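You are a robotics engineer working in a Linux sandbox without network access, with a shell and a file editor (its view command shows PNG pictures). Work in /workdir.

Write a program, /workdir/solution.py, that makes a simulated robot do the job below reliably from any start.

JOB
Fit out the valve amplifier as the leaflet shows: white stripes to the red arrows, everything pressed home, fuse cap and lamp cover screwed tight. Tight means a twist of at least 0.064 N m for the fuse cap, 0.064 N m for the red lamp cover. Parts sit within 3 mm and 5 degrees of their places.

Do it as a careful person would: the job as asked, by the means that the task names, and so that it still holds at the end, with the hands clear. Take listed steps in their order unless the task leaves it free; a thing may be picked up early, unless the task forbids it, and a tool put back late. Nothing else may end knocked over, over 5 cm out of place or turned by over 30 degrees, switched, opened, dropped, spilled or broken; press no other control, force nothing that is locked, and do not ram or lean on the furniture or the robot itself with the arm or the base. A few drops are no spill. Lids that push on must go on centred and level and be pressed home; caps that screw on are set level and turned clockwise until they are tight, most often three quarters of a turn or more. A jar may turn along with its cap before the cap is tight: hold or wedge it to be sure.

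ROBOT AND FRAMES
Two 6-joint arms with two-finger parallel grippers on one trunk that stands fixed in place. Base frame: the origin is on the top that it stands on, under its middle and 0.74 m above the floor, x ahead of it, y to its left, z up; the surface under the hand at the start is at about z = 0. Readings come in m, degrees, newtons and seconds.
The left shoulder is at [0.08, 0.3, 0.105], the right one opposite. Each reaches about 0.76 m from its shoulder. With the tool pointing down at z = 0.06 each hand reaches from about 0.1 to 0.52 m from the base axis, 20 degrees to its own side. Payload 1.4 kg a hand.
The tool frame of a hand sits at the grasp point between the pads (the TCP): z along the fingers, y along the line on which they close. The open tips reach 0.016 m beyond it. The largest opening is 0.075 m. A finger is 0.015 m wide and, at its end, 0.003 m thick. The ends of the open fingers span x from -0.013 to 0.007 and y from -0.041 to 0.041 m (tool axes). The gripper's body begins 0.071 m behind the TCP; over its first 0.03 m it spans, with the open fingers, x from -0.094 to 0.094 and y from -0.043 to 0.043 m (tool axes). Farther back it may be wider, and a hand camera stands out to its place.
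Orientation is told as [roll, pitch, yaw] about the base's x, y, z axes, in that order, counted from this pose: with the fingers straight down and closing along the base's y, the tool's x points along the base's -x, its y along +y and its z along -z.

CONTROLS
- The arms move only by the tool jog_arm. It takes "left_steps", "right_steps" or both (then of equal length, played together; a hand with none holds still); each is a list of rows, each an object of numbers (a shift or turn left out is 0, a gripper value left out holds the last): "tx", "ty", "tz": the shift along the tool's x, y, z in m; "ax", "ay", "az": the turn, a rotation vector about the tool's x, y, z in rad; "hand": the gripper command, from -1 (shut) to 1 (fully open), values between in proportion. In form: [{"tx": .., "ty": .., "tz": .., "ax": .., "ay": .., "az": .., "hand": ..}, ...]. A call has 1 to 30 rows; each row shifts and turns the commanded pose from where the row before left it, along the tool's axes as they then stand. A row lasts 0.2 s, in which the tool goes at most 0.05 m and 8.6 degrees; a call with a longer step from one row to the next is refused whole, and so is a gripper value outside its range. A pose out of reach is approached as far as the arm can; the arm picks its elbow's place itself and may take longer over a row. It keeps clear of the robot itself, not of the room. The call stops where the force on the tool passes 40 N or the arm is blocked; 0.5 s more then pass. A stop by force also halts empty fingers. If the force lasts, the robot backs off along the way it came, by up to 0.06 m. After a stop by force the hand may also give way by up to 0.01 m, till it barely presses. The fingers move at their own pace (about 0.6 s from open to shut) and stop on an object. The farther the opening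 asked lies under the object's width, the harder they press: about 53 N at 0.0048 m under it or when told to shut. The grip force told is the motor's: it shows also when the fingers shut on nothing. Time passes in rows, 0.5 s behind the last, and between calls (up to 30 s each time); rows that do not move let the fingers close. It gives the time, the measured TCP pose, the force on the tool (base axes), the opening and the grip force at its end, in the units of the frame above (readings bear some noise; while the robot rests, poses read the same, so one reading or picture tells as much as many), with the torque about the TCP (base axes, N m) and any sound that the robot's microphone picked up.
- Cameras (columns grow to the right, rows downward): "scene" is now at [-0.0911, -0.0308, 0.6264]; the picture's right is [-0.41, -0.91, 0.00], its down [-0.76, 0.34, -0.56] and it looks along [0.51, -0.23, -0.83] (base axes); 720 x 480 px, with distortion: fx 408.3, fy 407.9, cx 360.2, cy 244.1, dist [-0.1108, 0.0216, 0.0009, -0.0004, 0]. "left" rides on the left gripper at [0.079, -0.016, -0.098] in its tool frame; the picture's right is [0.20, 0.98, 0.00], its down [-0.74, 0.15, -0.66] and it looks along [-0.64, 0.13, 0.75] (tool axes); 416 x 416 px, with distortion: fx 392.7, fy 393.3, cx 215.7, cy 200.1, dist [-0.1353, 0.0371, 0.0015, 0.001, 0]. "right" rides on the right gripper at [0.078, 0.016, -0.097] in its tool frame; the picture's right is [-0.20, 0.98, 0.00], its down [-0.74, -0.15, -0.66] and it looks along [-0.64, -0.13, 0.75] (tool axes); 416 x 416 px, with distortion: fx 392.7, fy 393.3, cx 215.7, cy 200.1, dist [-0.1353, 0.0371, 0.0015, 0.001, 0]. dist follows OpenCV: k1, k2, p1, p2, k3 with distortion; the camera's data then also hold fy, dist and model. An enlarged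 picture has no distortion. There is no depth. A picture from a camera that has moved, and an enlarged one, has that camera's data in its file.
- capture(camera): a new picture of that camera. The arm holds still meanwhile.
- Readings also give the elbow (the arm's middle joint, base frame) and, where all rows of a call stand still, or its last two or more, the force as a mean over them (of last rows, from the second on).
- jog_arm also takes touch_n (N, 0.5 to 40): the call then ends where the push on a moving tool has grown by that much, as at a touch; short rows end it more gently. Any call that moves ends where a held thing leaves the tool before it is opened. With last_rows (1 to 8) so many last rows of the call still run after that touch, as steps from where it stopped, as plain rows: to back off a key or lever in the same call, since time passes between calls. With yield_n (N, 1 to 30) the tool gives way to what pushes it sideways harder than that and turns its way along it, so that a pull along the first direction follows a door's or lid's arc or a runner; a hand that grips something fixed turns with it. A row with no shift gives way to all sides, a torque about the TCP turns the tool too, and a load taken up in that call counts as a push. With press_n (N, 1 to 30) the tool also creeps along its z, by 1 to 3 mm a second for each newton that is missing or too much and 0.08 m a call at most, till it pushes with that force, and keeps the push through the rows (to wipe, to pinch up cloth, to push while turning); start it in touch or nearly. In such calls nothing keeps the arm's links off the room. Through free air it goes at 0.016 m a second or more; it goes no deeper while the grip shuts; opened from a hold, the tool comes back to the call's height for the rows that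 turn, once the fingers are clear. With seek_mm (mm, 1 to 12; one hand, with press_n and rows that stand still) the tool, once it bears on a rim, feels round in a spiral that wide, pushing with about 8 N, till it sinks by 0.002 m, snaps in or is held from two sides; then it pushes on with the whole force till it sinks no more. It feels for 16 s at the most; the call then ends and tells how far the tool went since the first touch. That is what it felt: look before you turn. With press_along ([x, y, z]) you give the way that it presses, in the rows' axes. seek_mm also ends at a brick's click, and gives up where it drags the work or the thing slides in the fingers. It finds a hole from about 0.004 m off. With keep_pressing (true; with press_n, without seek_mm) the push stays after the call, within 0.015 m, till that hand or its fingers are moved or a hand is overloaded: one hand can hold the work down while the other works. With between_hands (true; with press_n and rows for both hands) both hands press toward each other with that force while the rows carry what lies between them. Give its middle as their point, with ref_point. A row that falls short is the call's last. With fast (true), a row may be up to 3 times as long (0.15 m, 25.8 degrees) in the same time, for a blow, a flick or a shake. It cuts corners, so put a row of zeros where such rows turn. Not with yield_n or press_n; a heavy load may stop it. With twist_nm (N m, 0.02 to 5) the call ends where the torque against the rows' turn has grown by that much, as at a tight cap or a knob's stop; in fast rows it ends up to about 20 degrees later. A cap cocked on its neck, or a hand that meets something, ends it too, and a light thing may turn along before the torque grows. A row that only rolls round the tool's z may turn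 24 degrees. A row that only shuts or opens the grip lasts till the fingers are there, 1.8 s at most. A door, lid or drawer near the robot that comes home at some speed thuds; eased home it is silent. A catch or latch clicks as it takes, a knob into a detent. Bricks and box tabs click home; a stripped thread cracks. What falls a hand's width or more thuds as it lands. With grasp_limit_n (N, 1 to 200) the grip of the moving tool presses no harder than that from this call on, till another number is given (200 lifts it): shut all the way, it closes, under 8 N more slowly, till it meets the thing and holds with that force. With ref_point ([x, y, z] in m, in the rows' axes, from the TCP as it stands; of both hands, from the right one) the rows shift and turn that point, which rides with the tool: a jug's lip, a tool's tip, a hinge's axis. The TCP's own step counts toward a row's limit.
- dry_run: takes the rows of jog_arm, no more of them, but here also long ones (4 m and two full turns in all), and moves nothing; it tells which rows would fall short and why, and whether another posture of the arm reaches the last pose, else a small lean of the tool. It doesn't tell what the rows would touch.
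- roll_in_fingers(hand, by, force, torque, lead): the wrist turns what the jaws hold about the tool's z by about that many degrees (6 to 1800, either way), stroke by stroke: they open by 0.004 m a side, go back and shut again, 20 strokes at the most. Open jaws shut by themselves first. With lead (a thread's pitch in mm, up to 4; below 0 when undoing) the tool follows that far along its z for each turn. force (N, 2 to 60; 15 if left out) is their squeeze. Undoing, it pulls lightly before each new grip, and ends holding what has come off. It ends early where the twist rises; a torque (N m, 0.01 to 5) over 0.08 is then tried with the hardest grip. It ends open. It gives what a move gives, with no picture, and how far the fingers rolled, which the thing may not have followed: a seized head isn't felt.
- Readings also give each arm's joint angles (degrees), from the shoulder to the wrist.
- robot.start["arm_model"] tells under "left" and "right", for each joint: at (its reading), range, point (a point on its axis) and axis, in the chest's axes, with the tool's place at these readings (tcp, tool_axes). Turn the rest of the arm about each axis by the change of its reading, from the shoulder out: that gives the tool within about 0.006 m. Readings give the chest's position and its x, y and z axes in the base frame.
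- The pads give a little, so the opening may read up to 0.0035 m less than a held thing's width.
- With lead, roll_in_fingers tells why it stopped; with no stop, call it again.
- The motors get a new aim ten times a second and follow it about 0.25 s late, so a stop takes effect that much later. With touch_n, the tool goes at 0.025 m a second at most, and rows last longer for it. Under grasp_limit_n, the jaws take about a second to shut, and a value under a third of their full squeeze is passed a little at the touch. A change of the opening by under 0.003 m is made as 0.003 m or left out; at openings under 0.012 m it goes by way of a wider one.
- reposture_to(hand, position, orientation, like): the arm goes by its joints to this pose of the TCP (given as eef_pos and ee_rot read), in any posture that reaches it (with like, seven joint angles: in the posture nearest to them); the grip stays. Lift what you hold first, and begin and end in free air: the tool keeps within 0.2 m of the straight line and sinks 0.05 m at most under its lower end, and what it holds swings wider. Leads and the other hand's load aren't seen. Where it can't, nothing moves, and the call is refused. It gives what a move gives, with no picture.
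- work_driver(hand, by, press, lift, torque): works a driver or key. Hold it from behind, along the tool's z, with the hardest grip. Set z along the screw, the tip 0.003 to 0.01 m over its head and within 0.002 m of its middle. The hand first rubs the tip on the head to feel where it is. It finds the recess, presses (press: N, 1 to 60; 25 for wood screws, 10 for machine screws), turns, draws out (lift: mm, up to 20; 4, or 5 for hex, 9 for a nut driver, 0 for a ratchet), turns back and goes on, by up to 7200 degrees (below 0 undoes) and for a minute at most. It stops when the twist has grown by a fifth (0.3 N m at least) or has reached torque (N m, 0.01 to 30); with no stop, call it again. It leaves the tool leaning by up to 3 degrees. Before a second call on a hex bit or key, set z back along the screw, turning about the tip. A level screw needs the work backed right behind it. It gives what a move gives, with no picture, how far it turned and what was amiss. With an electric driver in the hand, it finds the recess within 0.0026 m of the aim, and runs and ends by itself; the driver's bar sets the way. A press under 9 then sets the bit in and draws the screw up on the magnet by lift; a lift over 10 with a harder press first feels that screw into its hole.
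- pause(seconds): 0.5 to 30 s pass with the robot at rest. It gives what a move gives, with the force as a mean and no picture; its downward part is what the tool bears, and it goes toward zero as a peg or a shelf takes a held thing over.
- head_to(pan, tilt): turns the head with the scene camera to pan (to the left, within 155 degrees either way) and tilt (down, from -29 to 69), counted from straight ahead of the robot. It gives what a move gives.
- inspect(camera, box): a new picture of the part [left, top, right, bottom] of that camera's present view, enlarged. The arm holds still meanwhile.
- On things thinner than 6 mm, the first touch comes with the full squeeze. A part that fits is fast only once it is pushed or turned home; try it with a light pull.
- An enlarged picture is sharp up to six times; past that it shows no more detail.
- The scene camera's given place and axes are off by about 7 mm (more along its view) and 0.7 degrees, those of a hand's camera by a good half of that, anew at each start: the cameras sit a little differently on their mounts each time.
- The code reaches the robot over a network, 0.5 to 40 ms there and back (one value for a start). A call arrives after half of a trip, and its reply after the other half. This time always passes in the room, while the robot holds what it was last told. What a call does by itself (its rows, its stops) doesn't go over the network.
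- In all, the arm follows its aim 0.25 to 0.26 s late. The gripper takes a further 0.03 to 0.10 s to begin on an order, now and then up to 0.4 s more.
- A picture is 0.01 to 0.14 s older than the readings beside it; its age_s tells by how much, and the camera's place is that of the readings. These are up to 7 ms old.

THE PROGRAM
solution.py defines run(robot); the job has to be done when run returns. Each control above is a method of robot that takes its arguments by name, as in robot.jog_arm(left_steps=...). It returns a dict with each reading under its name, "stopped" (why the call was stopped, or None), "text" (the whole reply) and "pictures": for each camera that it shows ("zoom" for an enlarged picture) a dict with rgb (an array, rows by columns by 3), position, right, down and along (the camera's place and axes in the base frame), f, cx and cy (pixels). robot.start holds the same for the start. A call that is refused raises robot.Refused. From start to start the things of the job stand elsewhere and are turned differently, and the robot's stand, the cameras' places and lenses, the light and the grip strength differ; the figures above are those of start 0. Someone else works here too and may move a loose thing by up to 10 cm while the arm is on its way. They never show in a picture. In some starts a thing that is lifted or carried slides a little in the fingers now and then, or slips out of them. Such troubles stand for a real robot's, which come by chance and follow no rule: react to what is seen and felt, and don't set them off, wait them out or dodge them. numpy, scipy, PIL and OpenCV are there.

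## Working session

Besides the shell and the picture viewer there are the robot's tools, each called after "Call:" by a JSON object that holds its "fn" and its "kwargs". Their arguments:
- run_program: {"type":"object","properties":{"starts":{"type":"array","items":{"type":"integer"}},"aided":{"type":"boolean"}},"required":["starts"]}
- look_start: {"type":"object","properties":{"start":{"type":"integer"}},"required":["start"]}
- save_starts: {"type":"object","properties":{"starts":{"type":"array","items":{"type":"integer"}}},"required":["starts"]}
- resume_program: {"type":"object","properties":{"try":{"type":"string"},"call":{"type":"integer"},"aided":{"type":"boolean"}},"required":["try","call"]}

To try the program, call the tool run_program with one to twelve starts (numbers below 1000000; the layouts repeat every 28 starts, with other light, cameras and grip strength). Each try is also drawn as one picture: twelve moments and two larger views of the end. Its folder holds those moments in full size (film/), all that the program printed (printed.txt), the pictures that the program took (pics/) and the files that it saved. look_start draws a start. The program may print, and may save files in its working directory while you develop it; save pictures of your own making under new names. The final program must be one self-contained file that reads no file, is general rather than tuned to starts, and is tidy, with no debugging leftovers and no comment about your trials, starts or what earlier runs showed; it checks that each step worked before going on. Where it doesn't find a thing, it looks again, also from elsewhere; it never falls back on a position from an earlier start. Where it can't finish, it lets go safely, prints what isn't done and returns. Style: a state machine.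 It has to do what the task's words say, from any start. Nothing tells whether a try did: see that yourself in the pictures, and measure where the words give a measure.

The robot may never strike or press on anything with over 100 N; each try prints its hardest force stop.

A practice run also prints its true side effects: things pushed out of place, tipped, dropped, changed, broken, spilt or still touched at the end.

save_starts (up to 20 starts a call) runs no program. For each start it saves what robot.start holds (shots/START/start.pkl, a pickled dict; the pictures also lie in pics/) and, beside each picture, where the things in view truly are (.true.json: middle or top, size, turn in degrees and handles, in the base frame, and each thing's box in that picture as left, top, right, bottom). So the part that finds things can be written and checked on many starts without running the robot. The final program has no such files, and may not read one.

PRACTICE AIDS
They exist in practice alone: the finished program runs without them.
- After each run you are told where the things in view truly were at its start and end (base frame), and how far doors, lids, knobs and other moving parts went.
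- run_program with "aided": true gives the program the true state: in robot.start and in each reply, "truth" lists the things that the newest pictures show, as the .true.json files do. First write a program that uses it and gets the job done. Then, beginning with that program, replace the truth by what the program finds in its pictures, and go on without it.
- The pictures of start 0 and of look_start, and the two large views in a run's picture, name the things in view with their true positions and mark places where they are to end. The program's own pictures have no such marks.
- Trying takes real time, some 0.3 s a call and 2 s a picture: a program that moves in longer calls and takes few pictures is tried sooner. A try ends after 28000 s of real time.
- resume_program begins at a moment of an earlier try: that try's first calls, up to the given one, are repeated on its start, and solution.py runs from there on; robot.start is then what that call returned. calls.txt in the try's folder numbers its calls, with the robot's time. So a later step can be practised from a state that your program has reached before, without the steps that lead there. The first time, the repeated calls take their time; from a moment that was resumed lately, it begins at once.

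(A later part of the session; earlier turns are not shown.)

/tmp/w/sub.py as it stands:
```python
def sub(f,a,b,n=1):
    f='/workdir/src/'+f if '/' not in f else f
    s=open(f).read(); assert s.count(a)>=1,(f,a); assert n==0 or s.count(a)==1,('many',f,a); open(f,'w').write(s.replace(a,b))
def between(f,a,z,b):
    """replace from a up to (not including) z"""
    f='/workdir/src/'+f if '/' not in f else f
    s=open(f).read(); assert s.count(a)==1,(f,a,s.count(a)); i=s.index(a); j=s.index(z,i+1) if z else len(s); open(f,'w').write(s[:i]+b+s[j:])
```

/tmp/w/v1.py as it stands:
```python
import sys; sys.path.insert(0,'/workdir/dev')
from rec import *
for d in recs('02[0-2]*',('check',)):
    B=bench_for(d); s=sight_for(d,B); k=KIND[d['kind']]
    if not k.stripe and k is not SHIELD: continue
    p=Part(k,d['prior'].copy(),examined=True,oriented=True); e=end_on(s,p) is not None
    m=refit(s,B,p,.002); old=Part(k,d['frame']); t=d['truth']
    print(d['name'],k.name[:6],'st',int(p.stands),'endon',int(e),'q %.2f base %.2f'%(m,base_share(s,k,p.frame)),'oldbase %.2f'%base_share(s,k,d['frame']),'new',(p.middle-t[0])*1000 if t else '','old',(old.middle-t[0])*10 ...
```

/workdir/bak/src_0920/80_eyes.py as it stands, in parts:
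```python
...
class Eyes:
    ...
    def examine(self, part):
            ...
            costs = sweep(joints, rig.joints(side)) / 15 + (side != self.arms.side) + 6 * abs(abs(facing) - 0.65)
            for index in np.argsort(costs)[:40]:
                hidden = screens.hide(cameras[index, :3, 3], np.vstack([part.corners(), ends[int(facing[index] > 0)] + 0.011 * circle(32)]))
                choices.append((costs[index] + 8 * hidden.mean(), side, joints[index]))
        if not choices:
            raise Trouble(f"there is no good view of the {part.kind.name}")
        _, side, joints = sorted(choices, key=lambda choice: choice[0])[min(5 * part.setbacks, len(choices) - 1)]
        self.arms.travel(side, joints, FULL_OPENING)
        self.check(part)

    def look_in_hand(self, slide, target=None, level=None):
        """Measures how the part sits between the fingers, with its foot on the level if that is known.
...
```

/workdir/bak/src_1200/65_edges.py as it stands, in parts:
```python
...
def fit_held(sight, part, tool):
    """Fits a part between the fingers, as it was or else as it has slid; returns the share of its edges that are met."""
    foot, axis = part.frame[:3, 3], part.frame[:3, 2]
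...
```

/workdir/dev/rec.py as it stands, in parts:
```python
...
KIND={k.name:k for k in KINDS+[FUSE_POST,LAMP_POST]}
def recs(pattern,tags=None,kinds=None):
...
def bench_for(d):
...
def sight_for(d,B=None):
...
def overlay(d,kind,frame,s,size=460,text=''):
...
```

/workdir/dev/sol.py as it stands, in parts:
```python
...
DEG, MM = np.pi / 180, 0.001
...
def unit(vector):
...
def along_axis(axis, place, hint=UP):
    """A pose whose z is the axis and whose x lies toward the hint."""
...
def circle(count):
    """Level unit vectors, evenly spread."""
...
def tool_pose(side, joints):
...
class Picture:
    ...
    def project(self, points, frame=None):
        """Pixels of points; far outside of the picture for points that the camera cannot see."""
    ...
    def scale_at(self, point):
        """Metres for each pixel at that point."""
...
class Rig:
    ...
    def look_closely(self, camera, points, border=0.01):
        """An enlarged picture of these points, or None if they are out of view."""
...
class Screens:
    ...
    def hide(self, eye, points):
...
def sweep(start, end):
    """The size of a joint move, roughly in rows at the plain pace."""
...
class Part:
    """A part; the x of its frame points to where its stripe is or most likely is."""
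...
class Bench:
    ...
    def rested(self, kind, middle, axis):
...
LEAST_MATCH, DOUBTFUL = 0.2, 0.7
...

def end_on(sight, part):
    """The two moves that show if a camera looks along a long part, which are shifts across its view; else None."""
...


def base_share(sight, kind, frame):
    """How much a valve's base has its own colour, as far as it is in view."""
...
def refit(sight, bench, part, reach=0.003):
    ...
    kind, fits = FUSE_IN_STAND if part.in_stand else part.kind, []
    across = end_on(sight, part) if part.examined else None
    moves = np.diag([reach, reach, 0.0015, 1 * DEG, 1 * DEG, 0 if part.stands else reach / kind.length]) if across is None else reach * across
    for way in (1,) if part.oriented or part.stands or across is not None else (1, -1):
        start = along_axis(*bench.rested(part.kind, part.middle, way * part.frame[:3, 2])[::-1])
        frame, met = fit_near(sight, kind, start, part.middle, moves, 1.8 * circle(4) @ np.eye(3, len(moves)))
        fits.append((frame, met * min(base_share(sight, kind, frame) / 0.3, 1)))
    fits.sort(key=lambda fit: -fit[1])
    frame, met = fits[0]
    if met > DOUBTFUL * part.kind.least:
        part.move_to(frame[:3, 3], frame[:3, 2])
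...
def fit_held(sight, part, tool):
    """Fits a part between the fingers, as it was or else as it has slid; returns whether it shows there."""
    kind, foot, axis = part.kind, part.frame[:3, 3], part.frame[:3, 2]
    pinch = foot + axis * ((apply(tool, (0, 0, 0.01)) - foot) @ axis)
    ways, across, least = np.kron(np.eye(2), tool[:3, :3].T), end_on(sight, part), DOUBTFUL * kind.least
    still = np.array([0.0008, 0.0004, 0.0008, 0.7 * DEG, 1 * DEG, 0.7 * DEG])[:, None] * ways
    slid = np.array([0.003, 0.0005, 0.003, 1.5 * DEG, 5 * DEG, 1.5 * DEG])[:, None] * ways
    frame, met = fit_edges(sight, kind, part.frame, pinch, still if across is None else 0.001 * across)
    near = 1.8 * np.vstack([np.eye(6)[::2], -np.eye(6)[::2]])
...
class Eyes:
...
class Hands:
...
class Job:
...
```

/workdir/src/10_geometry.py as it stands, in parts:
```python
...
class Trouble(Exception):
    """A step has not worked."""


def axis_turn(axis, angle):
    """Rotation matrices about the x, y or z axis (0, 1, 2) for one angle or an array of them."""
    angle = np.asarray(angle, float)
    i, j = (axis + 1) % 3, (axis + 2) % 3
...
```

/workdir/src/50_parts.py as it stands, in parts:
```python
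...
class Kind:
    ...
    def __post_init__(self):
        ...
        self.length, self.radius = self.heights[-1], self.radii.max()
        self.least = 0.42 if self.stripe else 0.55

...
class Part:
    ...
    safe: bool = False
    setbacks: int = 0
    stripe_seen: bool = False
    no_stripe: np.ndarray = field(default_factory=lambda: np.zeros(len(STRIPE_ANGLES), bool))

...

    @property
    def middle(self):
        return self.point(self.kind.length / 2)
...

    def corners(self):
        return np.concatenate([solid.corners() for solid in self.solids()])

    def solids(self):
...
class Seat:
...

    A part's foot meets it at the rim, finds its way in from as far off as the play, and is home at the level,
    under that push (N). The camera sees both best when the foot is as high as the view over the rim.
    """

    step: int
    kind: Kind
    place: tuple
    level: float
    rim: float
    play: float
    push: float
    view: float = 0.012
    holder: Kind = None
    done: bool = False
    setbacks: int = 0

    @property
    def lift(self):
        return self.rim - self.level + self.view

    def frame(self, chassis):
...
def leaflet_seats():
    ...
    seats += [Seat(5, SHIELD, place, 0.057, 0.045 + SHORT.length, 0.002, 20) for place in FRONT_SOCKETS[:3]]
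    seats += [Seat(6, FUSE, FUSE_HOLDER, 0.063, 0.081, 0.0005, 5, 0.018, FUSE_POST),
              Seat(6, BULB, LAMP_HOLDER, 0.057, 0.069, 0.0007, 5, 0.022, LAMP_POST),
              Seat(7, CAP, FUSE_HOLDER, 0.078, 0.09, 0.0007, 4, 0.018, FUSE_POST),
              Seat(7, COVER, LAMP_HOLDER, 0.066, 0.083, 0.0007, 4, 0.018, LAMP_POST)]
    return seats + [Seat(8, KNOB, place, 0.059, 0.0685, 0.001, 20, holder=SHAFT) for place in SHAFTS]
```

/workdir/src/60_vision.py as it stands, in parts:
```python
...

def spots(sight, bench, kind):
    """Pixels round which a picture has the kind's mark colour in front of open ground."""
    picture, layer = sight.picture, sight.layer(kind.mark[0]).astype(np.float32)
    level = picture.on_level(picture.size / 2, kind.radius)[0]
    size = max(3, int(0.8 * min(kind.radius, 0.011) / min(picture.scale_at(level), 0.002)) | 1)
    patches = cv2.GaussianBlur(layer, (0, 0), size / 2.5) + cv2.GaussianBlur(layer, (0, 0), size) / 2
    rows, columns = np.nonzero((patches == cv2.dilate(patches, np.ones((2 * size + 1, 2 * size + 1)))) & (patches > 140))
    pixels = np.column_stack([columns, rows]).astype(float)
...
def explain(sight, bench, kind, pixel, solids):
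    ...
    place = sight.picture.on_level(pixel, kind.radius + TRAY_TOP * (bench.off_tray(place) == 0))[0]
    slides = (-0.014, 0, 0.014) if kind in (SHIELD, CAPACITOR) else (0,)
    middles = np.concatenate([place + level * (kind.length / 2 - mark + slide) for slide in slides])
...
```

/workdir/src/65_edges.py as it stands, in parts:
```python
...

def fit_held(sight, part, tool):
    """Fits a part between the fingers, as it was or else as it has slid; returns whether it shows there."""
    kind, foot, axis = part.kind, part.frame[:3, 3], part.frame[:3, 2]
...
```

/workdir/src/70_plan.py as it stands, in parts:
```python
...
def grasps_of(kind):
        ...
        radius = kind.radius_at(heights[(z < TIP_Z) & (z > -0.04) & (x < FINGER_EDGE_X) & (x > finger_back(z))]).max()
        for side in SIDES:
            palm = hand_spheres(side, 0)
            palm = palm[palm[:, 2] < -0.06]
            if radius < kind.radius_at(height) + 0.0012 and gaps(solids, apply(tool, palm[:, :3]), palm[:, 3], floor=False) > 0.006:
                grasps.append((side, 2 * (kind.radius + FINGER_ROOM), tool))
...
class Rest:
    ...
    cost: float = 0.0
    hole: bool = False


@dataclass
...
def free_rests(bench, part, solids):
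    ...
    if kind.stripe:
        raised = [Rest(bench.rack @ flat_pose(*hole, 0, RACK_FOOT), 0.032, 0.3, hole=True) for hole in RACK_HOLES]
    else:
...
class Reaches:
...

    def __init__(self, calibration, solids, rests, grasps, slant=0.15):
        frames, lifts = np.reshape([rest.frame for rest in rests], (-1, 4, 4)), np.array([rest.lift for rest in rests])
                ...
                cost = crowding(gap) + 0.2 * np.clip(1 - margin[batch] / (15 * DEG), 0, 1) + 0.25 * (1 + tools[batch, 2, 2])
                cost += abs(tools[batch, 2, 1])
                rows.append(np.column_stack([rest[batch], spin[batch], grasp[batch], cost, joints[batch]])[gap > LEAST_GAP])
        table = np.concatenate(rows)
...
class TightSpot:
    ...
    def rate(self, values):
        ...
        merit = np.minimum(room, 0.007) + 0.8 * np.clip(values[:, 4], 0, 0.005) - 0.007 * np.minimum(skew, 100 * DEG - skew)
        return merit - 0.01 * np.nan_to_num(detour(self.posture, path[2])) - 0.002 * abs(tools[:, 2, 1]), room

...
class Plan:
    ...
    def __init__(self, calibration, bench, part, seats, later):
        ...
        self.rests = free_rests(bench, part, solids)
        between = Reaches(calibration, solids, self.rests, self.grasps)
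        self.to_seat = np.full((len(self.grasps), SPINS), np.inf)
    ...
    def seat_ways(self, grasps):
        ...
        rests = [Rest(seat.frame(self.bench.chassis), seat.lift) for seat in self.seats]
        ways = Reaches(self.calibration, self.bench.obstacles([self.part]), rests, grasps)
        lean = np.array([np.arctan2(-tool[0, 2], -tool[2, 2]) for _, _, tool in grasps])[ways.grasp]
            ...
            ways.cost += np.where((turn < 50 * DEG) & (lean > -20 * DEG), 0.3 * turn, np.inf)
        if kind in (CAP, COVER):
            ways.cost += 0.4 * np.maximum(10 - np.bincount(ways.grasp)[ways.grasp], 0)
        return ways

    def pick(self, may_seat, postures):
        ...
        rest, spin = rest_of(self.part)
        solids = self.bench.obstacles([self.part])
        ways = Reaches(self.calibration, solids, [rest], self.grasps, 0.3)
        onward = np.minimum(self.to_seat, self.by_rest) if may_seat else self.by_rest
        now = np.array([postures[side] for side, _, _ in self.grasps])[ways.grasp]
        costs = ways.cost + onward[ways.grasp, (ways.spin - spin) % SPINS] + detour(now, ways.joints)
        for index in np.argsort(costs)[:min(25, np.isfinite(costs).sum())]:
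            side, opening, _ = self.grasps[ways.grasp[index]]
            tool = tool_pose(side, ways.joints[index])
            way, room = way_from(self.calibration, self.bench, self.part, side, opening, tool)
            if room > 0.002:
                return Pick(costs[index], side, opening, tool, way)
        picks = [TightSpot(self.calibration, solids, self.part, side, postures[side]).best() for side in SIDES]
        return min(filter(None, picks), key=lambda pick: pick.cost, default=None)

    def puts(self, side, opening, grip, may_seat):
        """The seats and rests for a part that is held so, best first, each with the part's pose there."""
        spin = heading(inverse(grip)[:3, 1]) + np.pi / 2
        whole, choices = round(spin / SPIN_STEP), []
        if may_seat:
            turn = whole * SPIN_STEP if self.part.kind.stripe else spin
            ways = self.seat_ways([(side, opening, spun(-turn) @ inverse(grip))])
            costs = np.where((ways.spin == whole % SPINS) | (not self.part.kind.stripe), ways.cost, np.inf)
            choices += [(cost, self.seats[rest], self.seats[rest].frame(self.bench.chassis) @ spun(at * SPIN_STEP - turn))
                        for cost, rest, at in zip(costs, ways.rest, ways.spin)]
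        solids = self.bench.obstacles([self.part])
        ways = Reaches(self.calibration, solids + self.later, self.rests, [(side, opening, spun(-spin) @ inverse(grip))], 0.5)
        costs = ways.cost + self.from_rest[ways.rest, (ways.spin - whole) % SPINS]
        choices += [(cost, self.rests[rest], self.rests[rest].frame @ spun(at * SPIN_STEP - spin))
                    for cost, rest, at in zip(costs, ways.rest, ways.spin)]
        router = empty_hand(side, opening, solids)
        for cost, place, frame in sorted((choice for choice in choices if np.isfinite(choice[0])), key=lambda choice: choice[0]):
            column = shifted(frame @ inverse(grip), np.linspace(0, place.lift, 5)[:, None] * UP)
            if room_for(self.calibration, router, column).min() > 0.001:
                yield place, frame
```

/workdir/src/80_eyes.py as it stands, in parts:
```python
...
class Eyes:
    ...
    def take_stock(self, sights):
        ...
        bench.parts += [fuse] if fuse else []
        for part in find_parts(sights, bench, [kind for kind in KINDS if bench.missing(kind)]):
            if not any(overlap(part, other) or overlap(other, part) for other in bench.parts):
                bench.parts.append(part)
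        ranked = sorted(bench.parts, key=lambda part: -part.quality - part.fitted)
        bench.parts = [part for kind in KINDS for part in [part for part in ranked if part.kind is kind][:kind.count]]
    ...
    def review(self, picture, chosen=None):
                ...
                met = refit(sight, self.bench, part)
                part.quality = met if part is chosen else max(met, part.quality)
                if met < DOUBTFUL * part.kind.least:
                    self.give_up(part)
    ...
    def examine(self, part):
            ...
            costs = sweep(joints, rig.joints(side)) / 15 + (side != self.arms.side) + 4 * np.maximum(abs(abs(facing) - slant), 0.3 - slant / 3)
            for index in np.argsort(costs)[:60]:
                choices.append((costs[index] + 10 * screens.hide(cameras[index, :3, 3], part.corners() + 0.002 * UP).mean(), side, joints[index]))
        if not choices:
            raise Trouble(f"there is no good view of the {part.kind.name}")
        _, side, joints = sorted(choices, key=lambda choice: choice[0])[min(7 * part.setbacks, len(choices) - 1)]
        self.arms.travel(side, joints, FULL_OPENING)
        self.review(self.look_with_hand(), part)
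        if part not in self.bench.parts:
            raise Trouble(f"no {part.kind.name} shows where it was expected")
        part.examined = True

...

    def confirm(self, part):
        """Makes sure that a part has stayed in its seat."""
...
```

View /tmp/a.png

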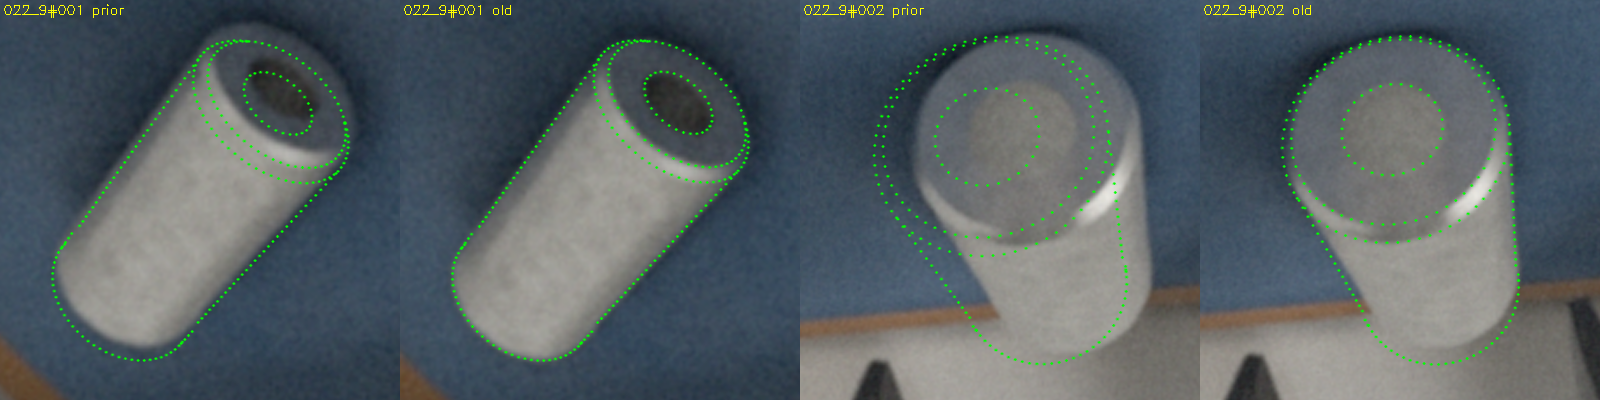

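```bash
cd /workdir; cat > /tmp/w/ed3.py <<'EOF'
from sub import *
between('65_edges.py','def end_on(','def base_share','''def end_on(sight, part, reach):
    """The moves that show if a camera looks along a long part from close by, which are those across its view; else None."""
    ray = unit(part.middle - sight.eye)
    if part.kind.length > 0.05 and abs(ray @ part.frame[:3, 2]) > 0.89 and sight.picture.scale_at(part.middle) < 0.0005:
        return np.kron(np.diag([reach, 0.7 * DEG]), along_axis(ray, ray)[:3, :2].T)
    return None


''')
sub('65_edges.py','end_on(sight, part) if part.examined','end_on(sight, part, reach) if part.examined')
sub('65_edges.py','if across is None else reach * across','if across is None else across')
sub('65_edges.py','''        frame, met = fit_near(sight, kind, start, part.middle, moves, 1.8 * circle(4) @ np.eye(3, len(moves)))
        fits''','''        frame, met = fit_near(sight, kind, start, part.middle, moves, 1.8 * circle(4) @ np.eye(3, len(moves)))
        if part.examined and met < part.kind.least:
            wider = fit_near(sight, kind, start, part.middle, moves, 3.6 * circle(10) @ np.eye(3, len(moves)))
            frame, met = wider if wider[1] > met + 0.05 else (frame, met)
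        fits''')
sub('65_edges.py','end_on(sight, part), DOUBTFUL','end_on(sight, part, 0.001), DOUBTFUL')
sub('65_edges.py','else 0.001 * across','else across')
sub('65_edges.py','returns whether it shows there."""','returns the share of its edges that are met."""')
EOF
cd /tmp/w && python ed3.py; cd /workdir; cat src/*.py > dev/sol.py; sed -i 's/end_on(s,p)/end_on(s,p,1)/' /tmp/w/v1.py; python /tmp/w/v1.py | grep "endon 1\|021_2"; cat > /tmp/w/v3.py <<'EOF'
import sys; sys.path.insert(0,'/workdir/dev')
from rec import *
for d in recs('02[0-2]*',('hand',)):
    B=bench_for(d); s=sight_for(d,B); k=KIND[d['kind']]
    p=Part(k,d['prior'].copy()); e=end_on(s,p,1) is not None; cam=d['p'].camera
    if not e and d['name'][:5]!='021_2': continue
    t0=time.time(); m=fit_held(s,p,tool_pose(cam,d['joints'][cam])); old=Part(k,d['frame']); t=d['truth']
    print(d['name'],k.name[:6],'endon',int(e),'q %.2f'%m,'new',(p.middle-t[0])*1000 if t else '','old',(old.middle-t[0])*1000 if t else '','%.1fs'%(time.time()-t0))
EOF
python /tmp/w/v3.py;  cat /tmp/w/sa.txt /tmp/w/sb.txt | cut -c1-330
```

```text
020_0#045 tall v st 0 endon 1 q 0.40 base 1.00 oldbase 1.00 new [-0.4 -5.1  2.3] old [-0.9 -5.3  2.2]
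021_2#001 blue c st 0 endon 0 q 0.11 base 0.09 oldbase 0.08 new [-12.  -28.2   2. ] old [-10.1 -27.2   1.1]
021_2#002 blue c st 0 endon 0 q 0.76 base 1.00 oldbase 1.00 new [-10.6 -27.   -0.6] old [-11.6 -30.3  -0.5]
021_2#003 blue c st 0 endon 0 q 0.09 base 0.09 oldbase 0.09 new [-11.6 -30.3  -0.4] old [-11.4 -29.9  -0.2]
021_2#008 blue c st 0 endon 0 q 0.02 base 0.08 oldbase 0.08 new [-51.3  27.3   0. ] old [-51.3  27.3   0. ]
021_2#009 blue c st 0 endon 0 q 0.48 base 0.92 oldbase 0.92 new [-1.9  3.9  2.5] old [-1.9  3.9  2.5]
021_2#010 blue c st 0 endon 0 q 0.67 base 0.85 oldbase 0.85 new [-3.6  2.7  1.8] old [-3.6  2.7  1.8]
022_5#003 short  st 0 endon 1 q 0.46 base 0.85 oldbase 0.85 new [ 0.3  0.4 -1.2] old [0.5 5.8 0.8]
022_5#019 short  st 0 endon 1 q 0.40 base 1.00 oldbase 1.00 new [ 0.1 -0.  -2.2] old [-1.9  3.1 -1.4]
022_9#002 valve  st 0 endon 1 q 0.35 base 1.00 oldbase 1.00 new [-1.7 -0.3 -4.5] old [-1.5  4.7 -3.8]
020_0#003 tall v endon 1 q 0.50 new [-5.1  1.8  3. ] old [-5.5  1.6  3.1] 0.3s
020_0#004 tall v endon 1 q 0.45 new [-2.7  0.6  2.6] old [-1.2 -0.3  1.9] 0.2s
020_0#005 tall v endon 1 q 0.55 new [-1.3  0.3  1.5] old [-1.4  0.2  1. ] 0.4s
020_0#006 tall v endon 1 q 0.54 new [-1.3 -0.7  1. ] old [-1.3 -0.7  1. ] 0.2s
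020_0#007 tall v endon 1 q 0.50 new [-1.9 -0.2  1. ] old [-2.  -0.2  1. ] 0.3s
020_0#008 tall v endon 1 q 0.50 new [-2.3 -0.4  1. ] old [-2.3 -0.4  1. ] 0.2s
020_0#009 tall v endon 1 q 0.52 new [-2.8  0.2  0.8] old [-2.9  0.2  0.7] 0.3s
020_0#010 tall v endon 1 q 0.52 new [-3.1  0.3  0.9] old [-2.9  0.3  1. ] 0.2s
020_0#011 tall v endon 1 q 0.56 new [-1.2 -0.8  0.6] old [-1.1 -0.8  1. ] 0.3s
020_0#012 tall v endon 1 q 0.55 new [-2.1  0.7  0.9] old [-2.1  0.7  1. ] 0.6s
020_0#013 tall v endon 1 q 0.53 new [-1.5  0.4  2.5] old [-1.6  0.4  2.2] 0.4s
020_0#014 tall v endon 1 q 0.55 new [-2.   0.9  1.9] old [-2.   0.9  1.8] 0.4s
020_0#015 tall v endon 1 q 0.54 new [-2.7  0.4  0.8] old [-2.6  0.4  0.9] 0.4s
020_0#016 tall v endon 1 q 0.54 new [-2.6  0.5  1. ] old [-2.6  0.6  1.1] 0.2s
020_0#017 tall v endon 1 q 0.56 new [-1.   0.3  1. ] old [-1.1  0.3  1. ] 0.4s
020_0#018 tall v endon 1 q 0.51 new [-2.   0.2  0.6] old [-1.9  0.4  1. ] 0.6s
020_0#019 tall v endon 1 q 0.51 new [-1.9  0.8  2.2] old [-1.9  0.8  2.1] 0.4s
020_0#020 tall v endon 1 q 0.51 new [-1.6  0.8  2.2] old [-1.6  0.8  2. ] 0.8s
020_0#021 tall v endon 1 q 0.52 new [-1.9  0.3  1.3] old [-2.   0.2  1.1] 0.7s
020_0#022 tall v endon 1 q 0.52 new [-2.5  1.1  1.4] old [-2.5  1.1  1.2] 0.7s
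020_0#023 tall v endon 1 q 0.57 new [-1.2 -0.7  1.4] old [-1.3 -0.6  1. ] 0.3s
020_0#024 tall v endon 1 q 0.54 new [-2.4 -0.   0.9] old [-2.4 -0.   1. ] 0.5s
020_0#046 tall v endon 1 q 0.53 new [ 0.1 -4.3  1.8] old [ 3.3 -0.3  2.4] 0.3s
020_0#047 tall v endon 1 q 0.61 new [-4.   2.2  5.2] old [-3.9  2.3  5.9] 0.2s
020_0#048 tall v endon 1 q 0.63 new [-3.2  2.6  6.5] old [-3.5  2.2  2. ] 0.1s
020_0#049 tall v endon 1 q 0.74 new [-4.   1.9  1. ] old [-4.1  1.7  2. ] 0.3s
021_2#004 blue c endon 0 q 0.07 new [-16.1 -28.8  29.4] old [-16.1 -28.8  29.4] 1.8s
021_2#005 blue c endon 0 q 0.05 new [-50.6  29.3   2.3] old [-50.6  29.3   2.3] 1.7s
021_2#006 blue c endon 0 q 0.04 new [-51.3  28.7   2.6] old [-51.3  28.7   2.6] 1.8s
021_2#007 blue c endon 0 q 0.04 new [-51.3  29.1   3. ] old [-51.3  29.1   3. ] 2.5s
021_2#011 blue c endon 0 q 0.66 new [-4.   2.4  1.4] old [-4.   2.4  1.4] 0.4s
021_2#012 blue c endon 0 q 0.65 new [-1.8  0.7 -0.7] old [-1.8  0.7 -0.7] 0.5s
021_2#013 blue c endon 0 q 0.68 new [-2.3  1.  -0.4] old [-2.3  1.  -0.4] 0.6s
021_2#014 blue c endon 0 q 0.69 new [-2.2  0.9  0. ] old [-2.2  0.9  0. ] 0.4s
021_2#015 blue c endon 0 q 0.69 new [-2.2  0.7 -0.8] old [-2.2  0.7 -0.8] 0.4s
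021_2#016 blue c endon 0 q 0.68 new [-1.8  1.7 -0.6] old [-1.8  1.7 -0.6] 0.4s
021_2#017 blue c endon 0 q 0.69 new [-2.   0.8 -0.4] old [-2.   0.8 -0.4] 0.4s
021_2#018 blue c endon 0 q 0.68 new [-2.3  0.8 -0.2] old [-2.3  0.8 -0.2] 0.3s
021_2#019 blue c endon 0 q 0.71 new [-2.5  1.4 -0. ] old [-2.5  1.4 -0. ] 0.5s
021_2#020 blue c endon 0 q 0.69 new [-2.5  1.2  0.1] old [-2.5  1.2  0.1] 0.3s
021_2#021 blue c endon 0 q 0.69 new [-2.   1.  -0.4] old [-2.   1.  -0.4] 0.3s
021_2#022 blue c endon 0 q 0.68 new [-1.8  0.5 -0.7] old [-1.8  0.5 -0.7] 0.3s
021_24#003 pilot  endon 0 q 0.78 new [ 0.7 -3.4  0.1] old [ 0.7 -3.4  0.1] 0.2s
021_24#004 pilot  endon 0 q 0.73 new [ 1.4 -0.5 -1.5] old [ 1.4 -0.5 -1.5] 0.2s
021_24#005 pilot  endon 0 q 0.75 new [ 1.  -0.6 -1.1] old [ 1.  -0.6 -1.1] 0.2s
021_24#006 pilot  endon 0 q 0.72 new [ 0.7 -0.6 -1.2] old [ 0.7 -0.6 -1.2] 0.2s
021_24#007 pilot  endon 0 q 0.68 new [ 1.1 -0.6 -0.9] old [ 1.1 -0.6 -0.9] 0.2s
021_24#008 pilot  endon 0 q 0.78 new [ 1.   0.2 -0.5] old [ 1.   0.2 -0.5] 0.4s
021_24#009 pilot  endon 0 q 0.80 new [ 0.4 -0.3  0.6] old [ 0.4 -0.3  0.6] 0.2s
021_24#011 pilot  endon 0 q 0.77 new [ 1.  -3.7  0.8] old [ 1.  -3.7  0.8] 0.2s
021_24#012 pilot  endon 0 q 0.70 new [ 0.9  1.2 -1.7] old [ 0.9  1.2 -1.7] 0.2s
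021_24#013 pilot  endon 0 q 0.71 new [ 0.3  1.1 -1.2] old [ 0.3  1.1 -1.2] 0.3s
021_24#014 pilot  endon 0 q 0.71 new [ 0.9 -0.9 -1.6] old [ 0.9 -0.9 -1.6] 0.2s
021_24#015 pilot  endon 0 q 0.71 new [ 0.8 -0.6 -0.8] old [ 0.8 -0.6 -0.8] 0.3s
021_24#016 pilot  endon 0 q 0.80 new [ 1.5  0.2 -0.9] old [ 1.5  0.2 -0.9] 0.3s
021_24#017 pilot  endon 0 q 0.83 new [0.1 0.4 5. ] old [0.1 0.4 5. ] 0.2s
021_24#019 pilot  endon 0 q 0.83 new [-1.1 -0.8  5.4] old [-1.1 -0.8  5.4] 0.2s
021_24#020 pilot  endon 0 q 0.84 new [-1.9  2.5  5.2] old [-1.9  2.5  5.2] 0.3s
021_24#021 pilot  endon 0 q 0.83 new [-1.4  2.4  6.1] old [-1.4  2.4  6.1] 0.3s
021_24#023 pilot  endon 0 q 0.81 new [-1.1  2.   4.7] old [-1.1  2.   4.7] 0.4s
021_24#024 pilot  endon 0 q 0.75 new [ 0.5 -1.  -0.5] old [ 0.5 -1.  -0.5] 0.2s
021_24#025 pilot  endon 0 q 0.69 new [-0.3  0.1  0.1] old [-0.3  0.1  0.1] 0.3s
021_24#026 pilot  endon 0 q 0.83 new [-0.8  0.5  5.4] old [-0.8  0.5  5.4] 0.2s
022_5#004 short  endon 1 q 0.44 new [-0.1  7.3  0.9] old [-0.   6.8  0.7] 0.4s
022_5#005 short  endon 1 q 0.45 new [-1.6  2.4  4.2] old [-1.6  2.4  4.4] 0.4s
022_5#006 short  endon 1 q 0.45 new [-1.8  2.1  5.3] old [-1.8  2.2  5.4] 0.3s
022_5#020 short  endon 1 q 0.31 new [-1.8  3.8 -1.3] old [-3.1  3.6 -0.2] 0.2s
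022_5#021 short  endon 1 q 0.34 new [-1.8  0.   1.2] old [-1.7 -2.7  5.8] 0.3s
022_5#022 short  endon 1 q 0.57 new [-1.2 -3.1 10.3] old [-1.2 -3.1 10.3] 0.2s
022_5#023 short  endon 1 q 0.58 new [-2.  -2.9 10.5] old [-2.  -2.9 10.6] 0.2s
022_5#024 short  endon 1 q 0.55 new [-1.7 -1.7  9.8] old [-1.6 -1.6 11. ] 0.1s
022_5#025 short  endon 1 q 0.44 new [-1.2 -2.4 10.4] old [-1.1 -2.3 11. ] 0.3s
022_5#026 short  endon 1 q 0.51 new [-4.6 -1.3 11. ] old [-4.4 -1.3  8.7] 0.3s
022_5#027 short  endon 1 q 0.50 new [-4.5 -2.2  9.3] old [-4.5 -2.2  9.4] 0.1s
022_5#028 short  endon 1 q 0.53 new [-4.1 -2.1  7.6] old [-4.2 -2.   5.2] 0.2s
022_5#029 short  endon 1 q 0.50 new [-4.  -2.2  5.4] old [-4.1 -2.1  2.3] 0.2s
022_9#003 valve  endon 1 q 0.51 new [ 1.7  3.7 -8. ] old [ 1.7  3.7 -8. ] 0.3s
022_9#004 valve  endon 1 q 0.57 new [ 2.5 -7.1  2.3] old [ 2.6 -6.9  2.2] 0.2s
0 legs 35 89s *blue:!r-86l|*shor:!r-83l|tallva:r-60h r8S|tallva:r-79l r-45h r8S|rectva:r16S|blueca:r60h r8S|blueca:r-50h r8S|shorva:r-55h r8S|shorva:r90l r60h r16S|shorva:!r96l l-45h r8S|valvsh:r-45s r16S|valvsh:r-55s r16S|valvsh:r105l r50S|whitfu:r8S|pilobu:r8S|fuseca:r45s r8S|redla:NOPUT|creakn:r8S|creakn:r8S|creakn:r8S|creakn
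1 legs 37 99s *blue:r-90l|*valv:r105l|tallva:l-45h r8S|tallva:!r-50l r50h r8S|rectva:!l-79l l-45h r8S|blueca:r55h r8S|blueca:l120l l60h r8S|shorva:r-50h r8S|shorva:l-60h r16S|shorva:r-90l l-55h r8S|valvsh:l-50s r16S|valvsh:r-79l r50S|valvsh:!r84l r50S|whitfu:r8S|pilobu:r0S|fuseca:r45s r8S|redla:!r-90l !r60S|creakn:r8S|creakn:r-0
```

```bash
cd /workdir; cat > /tmp/w/ed4.py <<'EOF'
from sub import *
between('65_edges.py','def end_on(','def base_share','''def end_on(sight, part, reach):
    """The moves that show if a camera looks along a long part from close by, which are mostly those across its view; else None."""
    ray = unit(part.middle - sight.eye)
    if part.kind.length > 0.05 and abs(ray @ part.frame[:3, 2]) > 0.89 and sight.picture.scale_at(part.middle) < 0.0005:
        return np.array([reach, reach, 0.4 * reach, 1 * DEG, 1 * DEG, 0])[:, None] * np.kron(np.eye(2), along_axis(ray, ray)[:3, :3].T)
    return None


''')
EOF
cd /tmp/w && python ed4.py; cd /workdir; cat src/*.py > dev/sol.py; python /tmp/w/v1.py | grep "endon 1"; cat /tmp/w/sa.txt /tmp/w/sb.txt | cut -c1-400
```

```text
020_0#045 tall v st 0 endon 1 q 0.41 base 1.00 oldbase 1.00 new [ 0.1 -5.   3.7] old [-0.9 -5.3  2.2]
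022_5#003 short  st 0 endon 1 q 0.47 base 0.84 oldbase 0.85 new [ 0.2  0.8 -1. ] old [0.5 5.8 0.8]
022_5#019 short  st 0 endon 1 q 0.39 base 1.00 oldbase 1.00 new [ 0.2 -0.  -2.2] old [-1.9  3.1 -1.4]
022_9#002 valve  st 0 endon 1 q 0.37 base 1.00 oldbase 1.00 new [-1.7 -0.3 -4.5] old [-1.5  4.7 -3.8]
0 legs 35 89s *blue:!r-86l|*shor:!r-83l|tallva:r-60h r8S|tallva:r-79l r-45h r8S|rectva:r16S|blueca:r60h r8S|blueca:r-50h r8S|shorva:r-55h r8S|shorva:r90l r60h r16S|shorva:!r96l l-45h r8S|valvsh:r-45s r16S|valvsh:r-55s r16S|valvsh:r105l r50S|whitfu:r8S|pilobu:r8S|fuseca:r45s r8S|redla:NOPUT|creakn:r8S|creakn:r8S|creakn:r8S|creakn:r24S
1 legs 37 99s *blue:r-90l|*valv:r105l|tallva:l-45h r8S|tallva:!r-50l r50h r8S|rectva:!l-79l l-45h r8S|blueca:r55h r8S|blueca:l120l l60h r8S|shorva:r-50h r8S|shorva:l-60h r16S|shorva:r-90l l-55h r8S|valvsh:l-50s r16S|valvsh:r-79l r50S|valvsh:!r84l r50S|whitfu:r8S|pilobu:r0S|fuseca:r45s r8S|redla:!r-90l !r60S|creakn:r8S|creakn:r-0S|creakn:NOPICK[-19.7  -4.3]|-
```

```bash
cd /workdir; cat > /tmp/w/v2.py <<'EOF'
import sys; sys.path.insert(0,'/workdir/dev')
from rec import *
ims=[]
d=recs('022_start9',('check',))[1]
B=bench_for(d); s=sight_for(d,B); k=KIND[d['kind']]
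p=Part(k,d['prior'].copy(),examined=True,oriented=True); start=along_axis(*B.rested(k,p.middle,p.frame[:3,2])[::-1])
mv=end_on(s,p,.002)
f,m=fit_near(s,k,start,p.middle,mv,3.6*circle(10)@np.eye(3,6)); ims.append(overlay(d,k,f,s,500,'%.2f'%m)); print((f[:3,3]-start[:3,3])*1000,f[:3,2]*100)
mv=np.diag([.004,.004,.004,3*DEG,3*DEG,3*DEG])
f,m=fit_near(s,k,f,p.middle,mv,np.random.default_rng(0).normal(size=(30,6))); ims.append(overlay(d,k,f,s,500,'%.2f'%m)); print((f[:3,3]-start[:3,3])*1000,f[:3,2]*100,unit(p.middle-s.eye)*100)
cv2.imwrite('/tmp/a.png',np.hstack(ims))
EOF
rm -f /tmp/a.png; python /tmp/w/v2.py; ps aux | grep symb | head -3; uptime
```

```text
[-0.6  5.6 -6.2] [-97.8 -20.5   2.9]
[ 2.2  6.1 -6.9] [-97.8 -20.7   2.5] [ 91.5   9.8 -39.1]
agent     8106  0.0  0.0   4320  2680 ?        S    11:51   0:00 grep symb
 11:51:58 up  6:18,  0 users,  load average: 2.46, 1.29, 0.58
```

View /tmp/a.png

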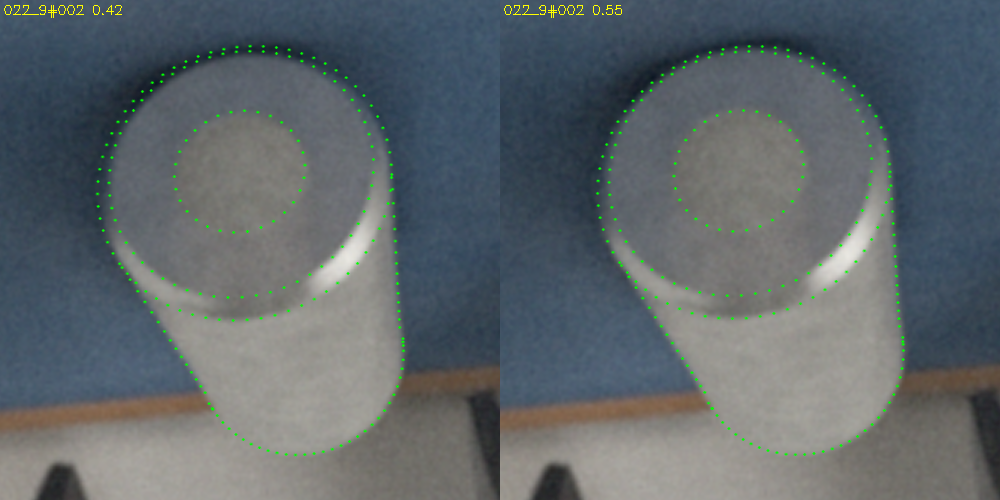

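```bash
cd /workdir; cat > /tmp/w/ed5.py <<'EOF'
from sub import *
sub('65_edges.py','''            wider = fit_near(sight, kind, start, part.middle, moves, 3.6 * circle(10) @ np.eye(3, len(moves)))
            frame, met = wider if wider[1] > met + 0.05 else (frame, met)
''','''            wider = fit_near(sight, kind, start, part.middle, moves, 3.6 * circle(10) @ np.eye(3, 6))[0]
            wider, better = fit_edges(sight, kind, wider, part.middle, moves)
            frame, met = (wider, better) if better > met + 0.03 else (frame, met)
''')
sub('65_edges.py','np.eye(3, len(moves))','np.eye(3, 6)')
sub('50_parts.py','self.least = 0.42 if self.stripe else 0.55','self.least = 0.42 if self.stripe else 0.5 if self.length > 0.05 else 0.55')
# spots: leave out what known parts cover; longer slides
sub('60_vision.py','''def spots(sight, bench, kind):
    """Pixels round which a picture has the kind's mark colour in front of open ground."""
    picture, layer = sight.picture, sight.layer(kind.mark[0]).astype(np.float32)
''','''def spots(sight, bench, kind):
    """Pixels round which a picture has the kind's mark colour in front of open ground, outside of the known parts."""
    picture, layer = sight.picture, sight.layer(kind.mark[0]).astype(np.float32)
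    for outline in (picture.project(part.corners()) for part in bench.parts if part.sure):
        if outline.min() > -2000:
            cv2.fillConvexPoly(layer, cv2.convexHull(np.round(outline).astype(np.int32)), 0)
''')
sub('60_vision.py','slides = (-0.014, 0, 0.014) if','slides = (-0.026, -0.013, 0, 0.013, 0.026) if')
sub('80_eyes.py','''        for part in find_parts(sights, bench, [kind for kind in KINDS if bench.missing(kind)]):
            if not any(overlap(part, other) or overlap(other, part) for other in bench.parts):
                bench.parts.append(part)
''','''        kinds = KINDS
        while kinds:
            found = [part for part in find_parts(sights, bench, [kind for kind in kinds if bench.missing(kind) > 0])
                     if not any(overlap(part, other) or overlap(other, part) for other in bench.parts)]
            bench.parts += found
            kinds = [kind for kind in KINDS if any(part.kind is kind and part.sure for part in found)]
''')
sub('80_eyes.py','''                part.quality = met if part is chosen else max(met, part.quality)
''','''                part.quality = max(met, part.quality)
''')
# ---- parts
sub('50_parts.py','''    setbacks: int = 0
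    stripe_seen''','''    setbacks: int = 0
    shunned: list = field(default_factory=list)
    stripe_seen''')
sub('50_parts.py','''    def corners(self):
        return np.concatenate([solid.corners() for solid in self.solids()])
''','''    def dislike(self, side, joints):
        """A cost for postures near those in which something has gone wrong with this part."""
        return sum(2.5 * np.exp(-(sweep(joints, bad) / 3) ** 2) for arm, bad in self.shunned if arm == side)

    def corners(self):
        return np.concatenate([solid.corners() for solid in self.solids()])
''')
between('50_parts.py','''    A part's foot meets it''','    @property\n    def lift','''    A part's foot meets it at the rim, finds its way in from as far off as the play, and is home at the level,
    under that push (N). The camera sees both best when the foot is as high as the view over the rim.
    Where there is a slide, the part is slid in aslant from so far off; it is below zero if the part has the hole.
    """

    step: int
    kind: Kind
    place: tuple
    level: float
    rim: float
    play: float
    push: float
    view: float = 0.012
    holder: Kind = None
    slide: float = 0.0
    part: Part = None
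    done: bool = False
    setbacks: int = 0

''')
sub('50_parts.py','0.018, FUSE_POST),\n              Seat(6','0.018, FUSE_POST, 0.0022),\n              Seat(6')
sub('50_parts.py','0.022, LAMP_POST)','0.022, LAMP_POST, 0.0022)')
sub('50_parts.py','holder=SHAFT)','holder=SHAFT, slide=-0.0022)')
# ---- plan
sub('70_plan.py','''    hole: bool = False

''','''

class Hole(Rest):
    """A rest in the rack, which a valve finds as it does a seat."""

    rim, play, slide = RACK_TOP - 0.002, 0.0008, 0.0065

''')
sub('70_plan.py','''Rest(bench.rack @ flat_pose(*hole, 0, RACK_FOOT), 0.032, 0.3, hole=True)''','''Hole(bench.rack @ flat_pose(*hole, 0, RACK_FOOT), 0.032, 0.3)''')
sub('70_plan.py','''    def __init__(self, calibration, solids, rests, grasps, slant=0.15):''','''    def __init__(self, calibration, solids, part, rests, grasps, slant=0.15):''')
sub('70_plan.py','''                cost += abs(tools[batch, 2, 1])
''','''                cost += abs(tools[batch, 2, 1]) + part.dislike(side, joints[batch])
''')
sub('70_plan.py','''        return merit - 0.01 * np.nan_to_num(detour(self.posture, path[2])) - 0.002 * abs(tools[:, 2, 1]), room''','''        bother = 0.01 * detour(self.posture, path[2]) + 0.003 * self.part.dislike(self.side, path[0])
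        return merit - np.nan_to_num(bother) - 0.002 * abs(tools[:, 2, 1]), room''')
sub('70_plan.py','Reaches(calibration, solids, self.rests','Reaches(calibration, solids, part, self.rests')
sub('70_plan.py','self.bench.obstacles([self.part]), rests, grasps)','self.bench.obstacles([self.part]), self.part, rests, grasps)')
sub('70_plan.py','Reaches(self.calibration, solids, [rest]','Reaches(self.calibration, solids, self.part, [rest]')
sub('70_plan.py','''        if kind in (CAP, COVER):
            ways.cost += 0.4 * np.maximum(10 - np.bincount(ways.grasp)[ways.grasp], 0)
''','')
between('70_plan.py','        solids = self.bench.obstacles([self.part])\n        ways = Reaches(self.calibration, solids + self.later',None,'''        solids = self.bench.obstacles([self.part])
        router = empty_hand(side, opening, solids)
        for rests, later in ((self.rests, self.later), (self.rests, []), (self.tipped_rests(), [])):
            ways = Reaches(self.calibration, solids + later, self.part, rests, [(side, opening, spun(-spin) @ inverse(grip))], 0.75)
            costs = ways.cost + (self.from_rest[ways.rest, (ways.spin - whole) % SPINS] if rests is self.rests else 0)
            choices += [(cost, rests[rest], rests[rest].frame @ spun(at * SPIN_STEP - spin)) for cost, rest, at in zip(costs, ways.rest, ways.spin)]
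            for cost, place, frame in sorted((choice for choice in choices if np.isfinite(choice[0])), key=lambda choice: choice[0])[:40]:
                column = shifted(frame @ inverse(grip), np.linspace(0, place.lift, 5)[:, None] * UP)
                if room_for(self.calibration, router, column).min() > 0.001:
                    yield place, frame
            choices = []

    def tipped_rests(self):
        """Poses on the mat from which the part falls over into a rest, for a hold that allows nothing better."""
        rests = []
        for rest, tip in itertools.product(self.rests, (-50 * DEG, -25 * DEG, 25 * DEG, 50 * DEG)):
            if abs(rest.frame[2, 2]) < 0.8 and (abs(tip) < 30 * DEG or self.part.kind.length < 0.05):
                frame = rest.frame @ pose(axis_turn(1, tip))
                middle = apply(rest.frame, UP * self.part.kind.length / 2) - apply(frame, UP * self.part.kind.length / 2)
                rests.append(Rest(shifted(frame, np.append(middle[:2], 0.0015 - Part(self.part.kind, frame).corners()[:, 2].min()))))
        return rests


def turning_hold(calibration, bench, part):
    """The hold on a cap in which it can be turned farthest, and the tool's poses clockwise from there; or None."""
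    spins, holds = -np.arange(45) * 8 * DEG, []
    for side, opening, grasp in grasps_of(part.kind):
        tools = pose(place=part.frame[:3, 3]) @ spun(spins) @ grasp
        room = room_for(calibration, empty_hand(side, opening, bench.obstacles([part])), tools)
        joints = joints_for(side, tools)
        free = (room > 0.004) & (sweep(joints, np.roll(joints, 1, 0)) < 3) & (grasp[2, 2] < -0.6)
        for first in np.flatnonzero(free):
            arc = (first + np.arange(min(np.argmin(np.roll(free, -first)), 20))) % len(spins)
            if len(arc) > 3:
                cost = 20 / len(arc) + crowding(room[arc].min()) + 3 * (1 + grasp[2, 2]) + part.dislike(side, joints[first])
                holds.append((cost, side, opening, tools[arc]))
    for cost, side, opening, tools in sorted(holds, key=lambda hold: hold[0])[:25]:
        way, room = way_from(calibration, bench, part, side, opening, tools[0])
        if room > 0.002:
            return Pick(cost, side, opening, tools[0], way), tools
    return None
''')
# ---- eyes
sub('80_eyes.py','''        for side in SIDES:
            joints, cameras = self.arms.views(side, part.middle, (0.2, 0.26))
            facing = unit(cameras[:, :3, 3] - part.middle) @ part.frame[:3, 2]
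''','''        for side, distances in itertools.product(SIDES, ((0.2, 0.26), (0.33, 0.4))):
            joints, cameras = self.arms.views(side, part.middle, distances)
            facing = unit(cameras[:, :3, 3] - part.middle) @ part.frame[:3, 2]
''')
sub('80_eyes.py','''            for index in np.argsort(costs)[:60]:
                choices.append((costs[index] + 10 * screens.hide(cameras[index, :3, 3], part.corners() + 0.002 * UP).mean(), side, joints[index]))
        if not choices:
            raise Trouble(f"there is no good view of the {part.kind.name}")
        _, side, joints = sorted(choices, key=lambda choice: choice[0])[min(7 * part.setbacks, len(choices) - 1)]
        self.arms.travel(side, joints, FULL_OPENING)
        self.review(self.look_with_hand(), part)
        if part not in self.bench.parts:
            raise Trouble(f"no {part.kind.name} shows where it was expected")
''','''            for index in np.argsort(costs)[:40]:
                hidden = screens.hide(cameras[index, :3, 3], part.corners() + 0.002 * UP).mean()
                choices.append((costs[index] + 10 * hidden + 15 * distances[0], side, joints[index]))
        if choices:
            _, side, joints = sorted(choices, key=lambda choice: choice[0])[min(7 * part.setbacks, len(choices) - 1)]
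            self.arms.travel(side, joints, FULL_OPENING)
            self.review(self.look_with_hand(), part)
        if part not in self.bench.parts:
            raise Trouble(f"no {part.kind.name} shows where it was expected")
''')
sub('80_eyes.py','''        fit_held(sight, part, tool)
''','''        if fit_held(sight, part, tool) < 0.5 * part.kind.least:
            raise Mistaken(f"what the fingers hold does not look like the {part.kind.name}")
''')
sub('10_geometry.py','''    """A step has not worked."""
''','''    """A step has not worked."""


class Mistaken(Trouble):
    """What is in the hand is not as it was thought to be."""
''')
between('80_eyes.py','    def confirm(',None,'''    def find_seated(self, part):
        """The pose of a part in its seat as the hand's camera shows it from close by, or None where no such part shows."""
        rig, picture = self.rig, self.look_with_hand()
        if part.kind.length < 0.05:
            picture = rig.look_closely(self.arms.side, part.corners(), 0.015) or picture
        sight = self.sight(picture, [part])
        moves = np.diag([0.001, 0.001, 0.002, 2 * DEG, 2 * DEG, 0])
        frame, met = fit_near(sight, part.kind, part.frame, part.frame[:3, 3], moves, np.outer((2, 4), np.eye(6)[2]))
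        return frame if met > DOUBTFUL * part.kind.least else None
''')
EOF
cd /tmp/w && python ed5.py; cat /tmp/w/sa.txt /tmp/w/sb.txt | cut -c1-420
```

```text
0 legs 35 89s *blue:!r-86l|*shor:!r-83l|tallva:r-60h r8S|tallva:r-79l r-45h r8S|rectva:r16S|blueca:r60h r8S|blueca:r-50h r8S|shorva:r-55h r8S|shorva:r90l r60h r16S|shorva:!r96l l-45h r8S|valvsh:r-45s r16S|valvsh:r-55s r16S|valvsh:r105l r50S|whitfu:r8S|pilobu:r8S|fuseca:r45s r8S|redla:NOPUT|creakn:r8S|creakn:r8S|creakn:r8S|creakn:r24S
2 legs 38 111s tallva:l8S|tallva:l90l l60h l8S|rectva:l60h l16S|blueca:l90l l60h l24S|blueca:!l-53l l60h l16S|shorva:l-50h l8S|shorva:l-50h l16S|shorva:l105l l60h l16S|valvsh:r105l l-45s l16S|valvsh:r105l l-50s l16S|valvsh:r-105l r-50s l16S|whitfu:r8S|pilobu:r8S|fuseca:r-8s r8S|redla:!r93l !l60S|creakn:l8S|creakn:r24S|creakn:r16S|creakn:r-8S
1 legs 37 99s *blue:r-90l|*valv:r105l|tallva:l-45h r8S|tallva:!r-50l r50h r8S|rectva:!l-79l l-45h r8S|blueca:r55h r8S|blueca:l120l l60h r8S|shorva:r-50h r8S|shorva:l-60h r16S|shorva:r-90l l-55h r8S|valvsh:l-50s r16S|valvsh:r-79l r50S|valvsh:!r84l r50S|whitfu:r8S|pilobu:r0S|fuseca:r45s r8S|redla:!r-90l !r60S|creakn:r8S|creakn:r-0S|creakn:NOPICK[-19.7  -4.3]|-
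3 legs 35 123s *blue:r90l|tallva:l-60h r8S|tallva:r-79l l-45h r8S|rectva:r-45h r8S|blueca:l-45h r8S|blueca:l-40h r8S|shorva:r-55h r8S|shorva:!r130l l-50h r16S|shorva:!r-94l l-55h r8S|valvsh:r-50s r16S|valvsh:r-45s r16S|valvsh:r105l r50S|whitfu:r8S|pilobu:r32S|fuseca:r32S|redla:!r105l !r60S|creakn:r16S|creakn:r16S|creakn:r24S|creakn:NOPICK[-22.7  -9.7]
```

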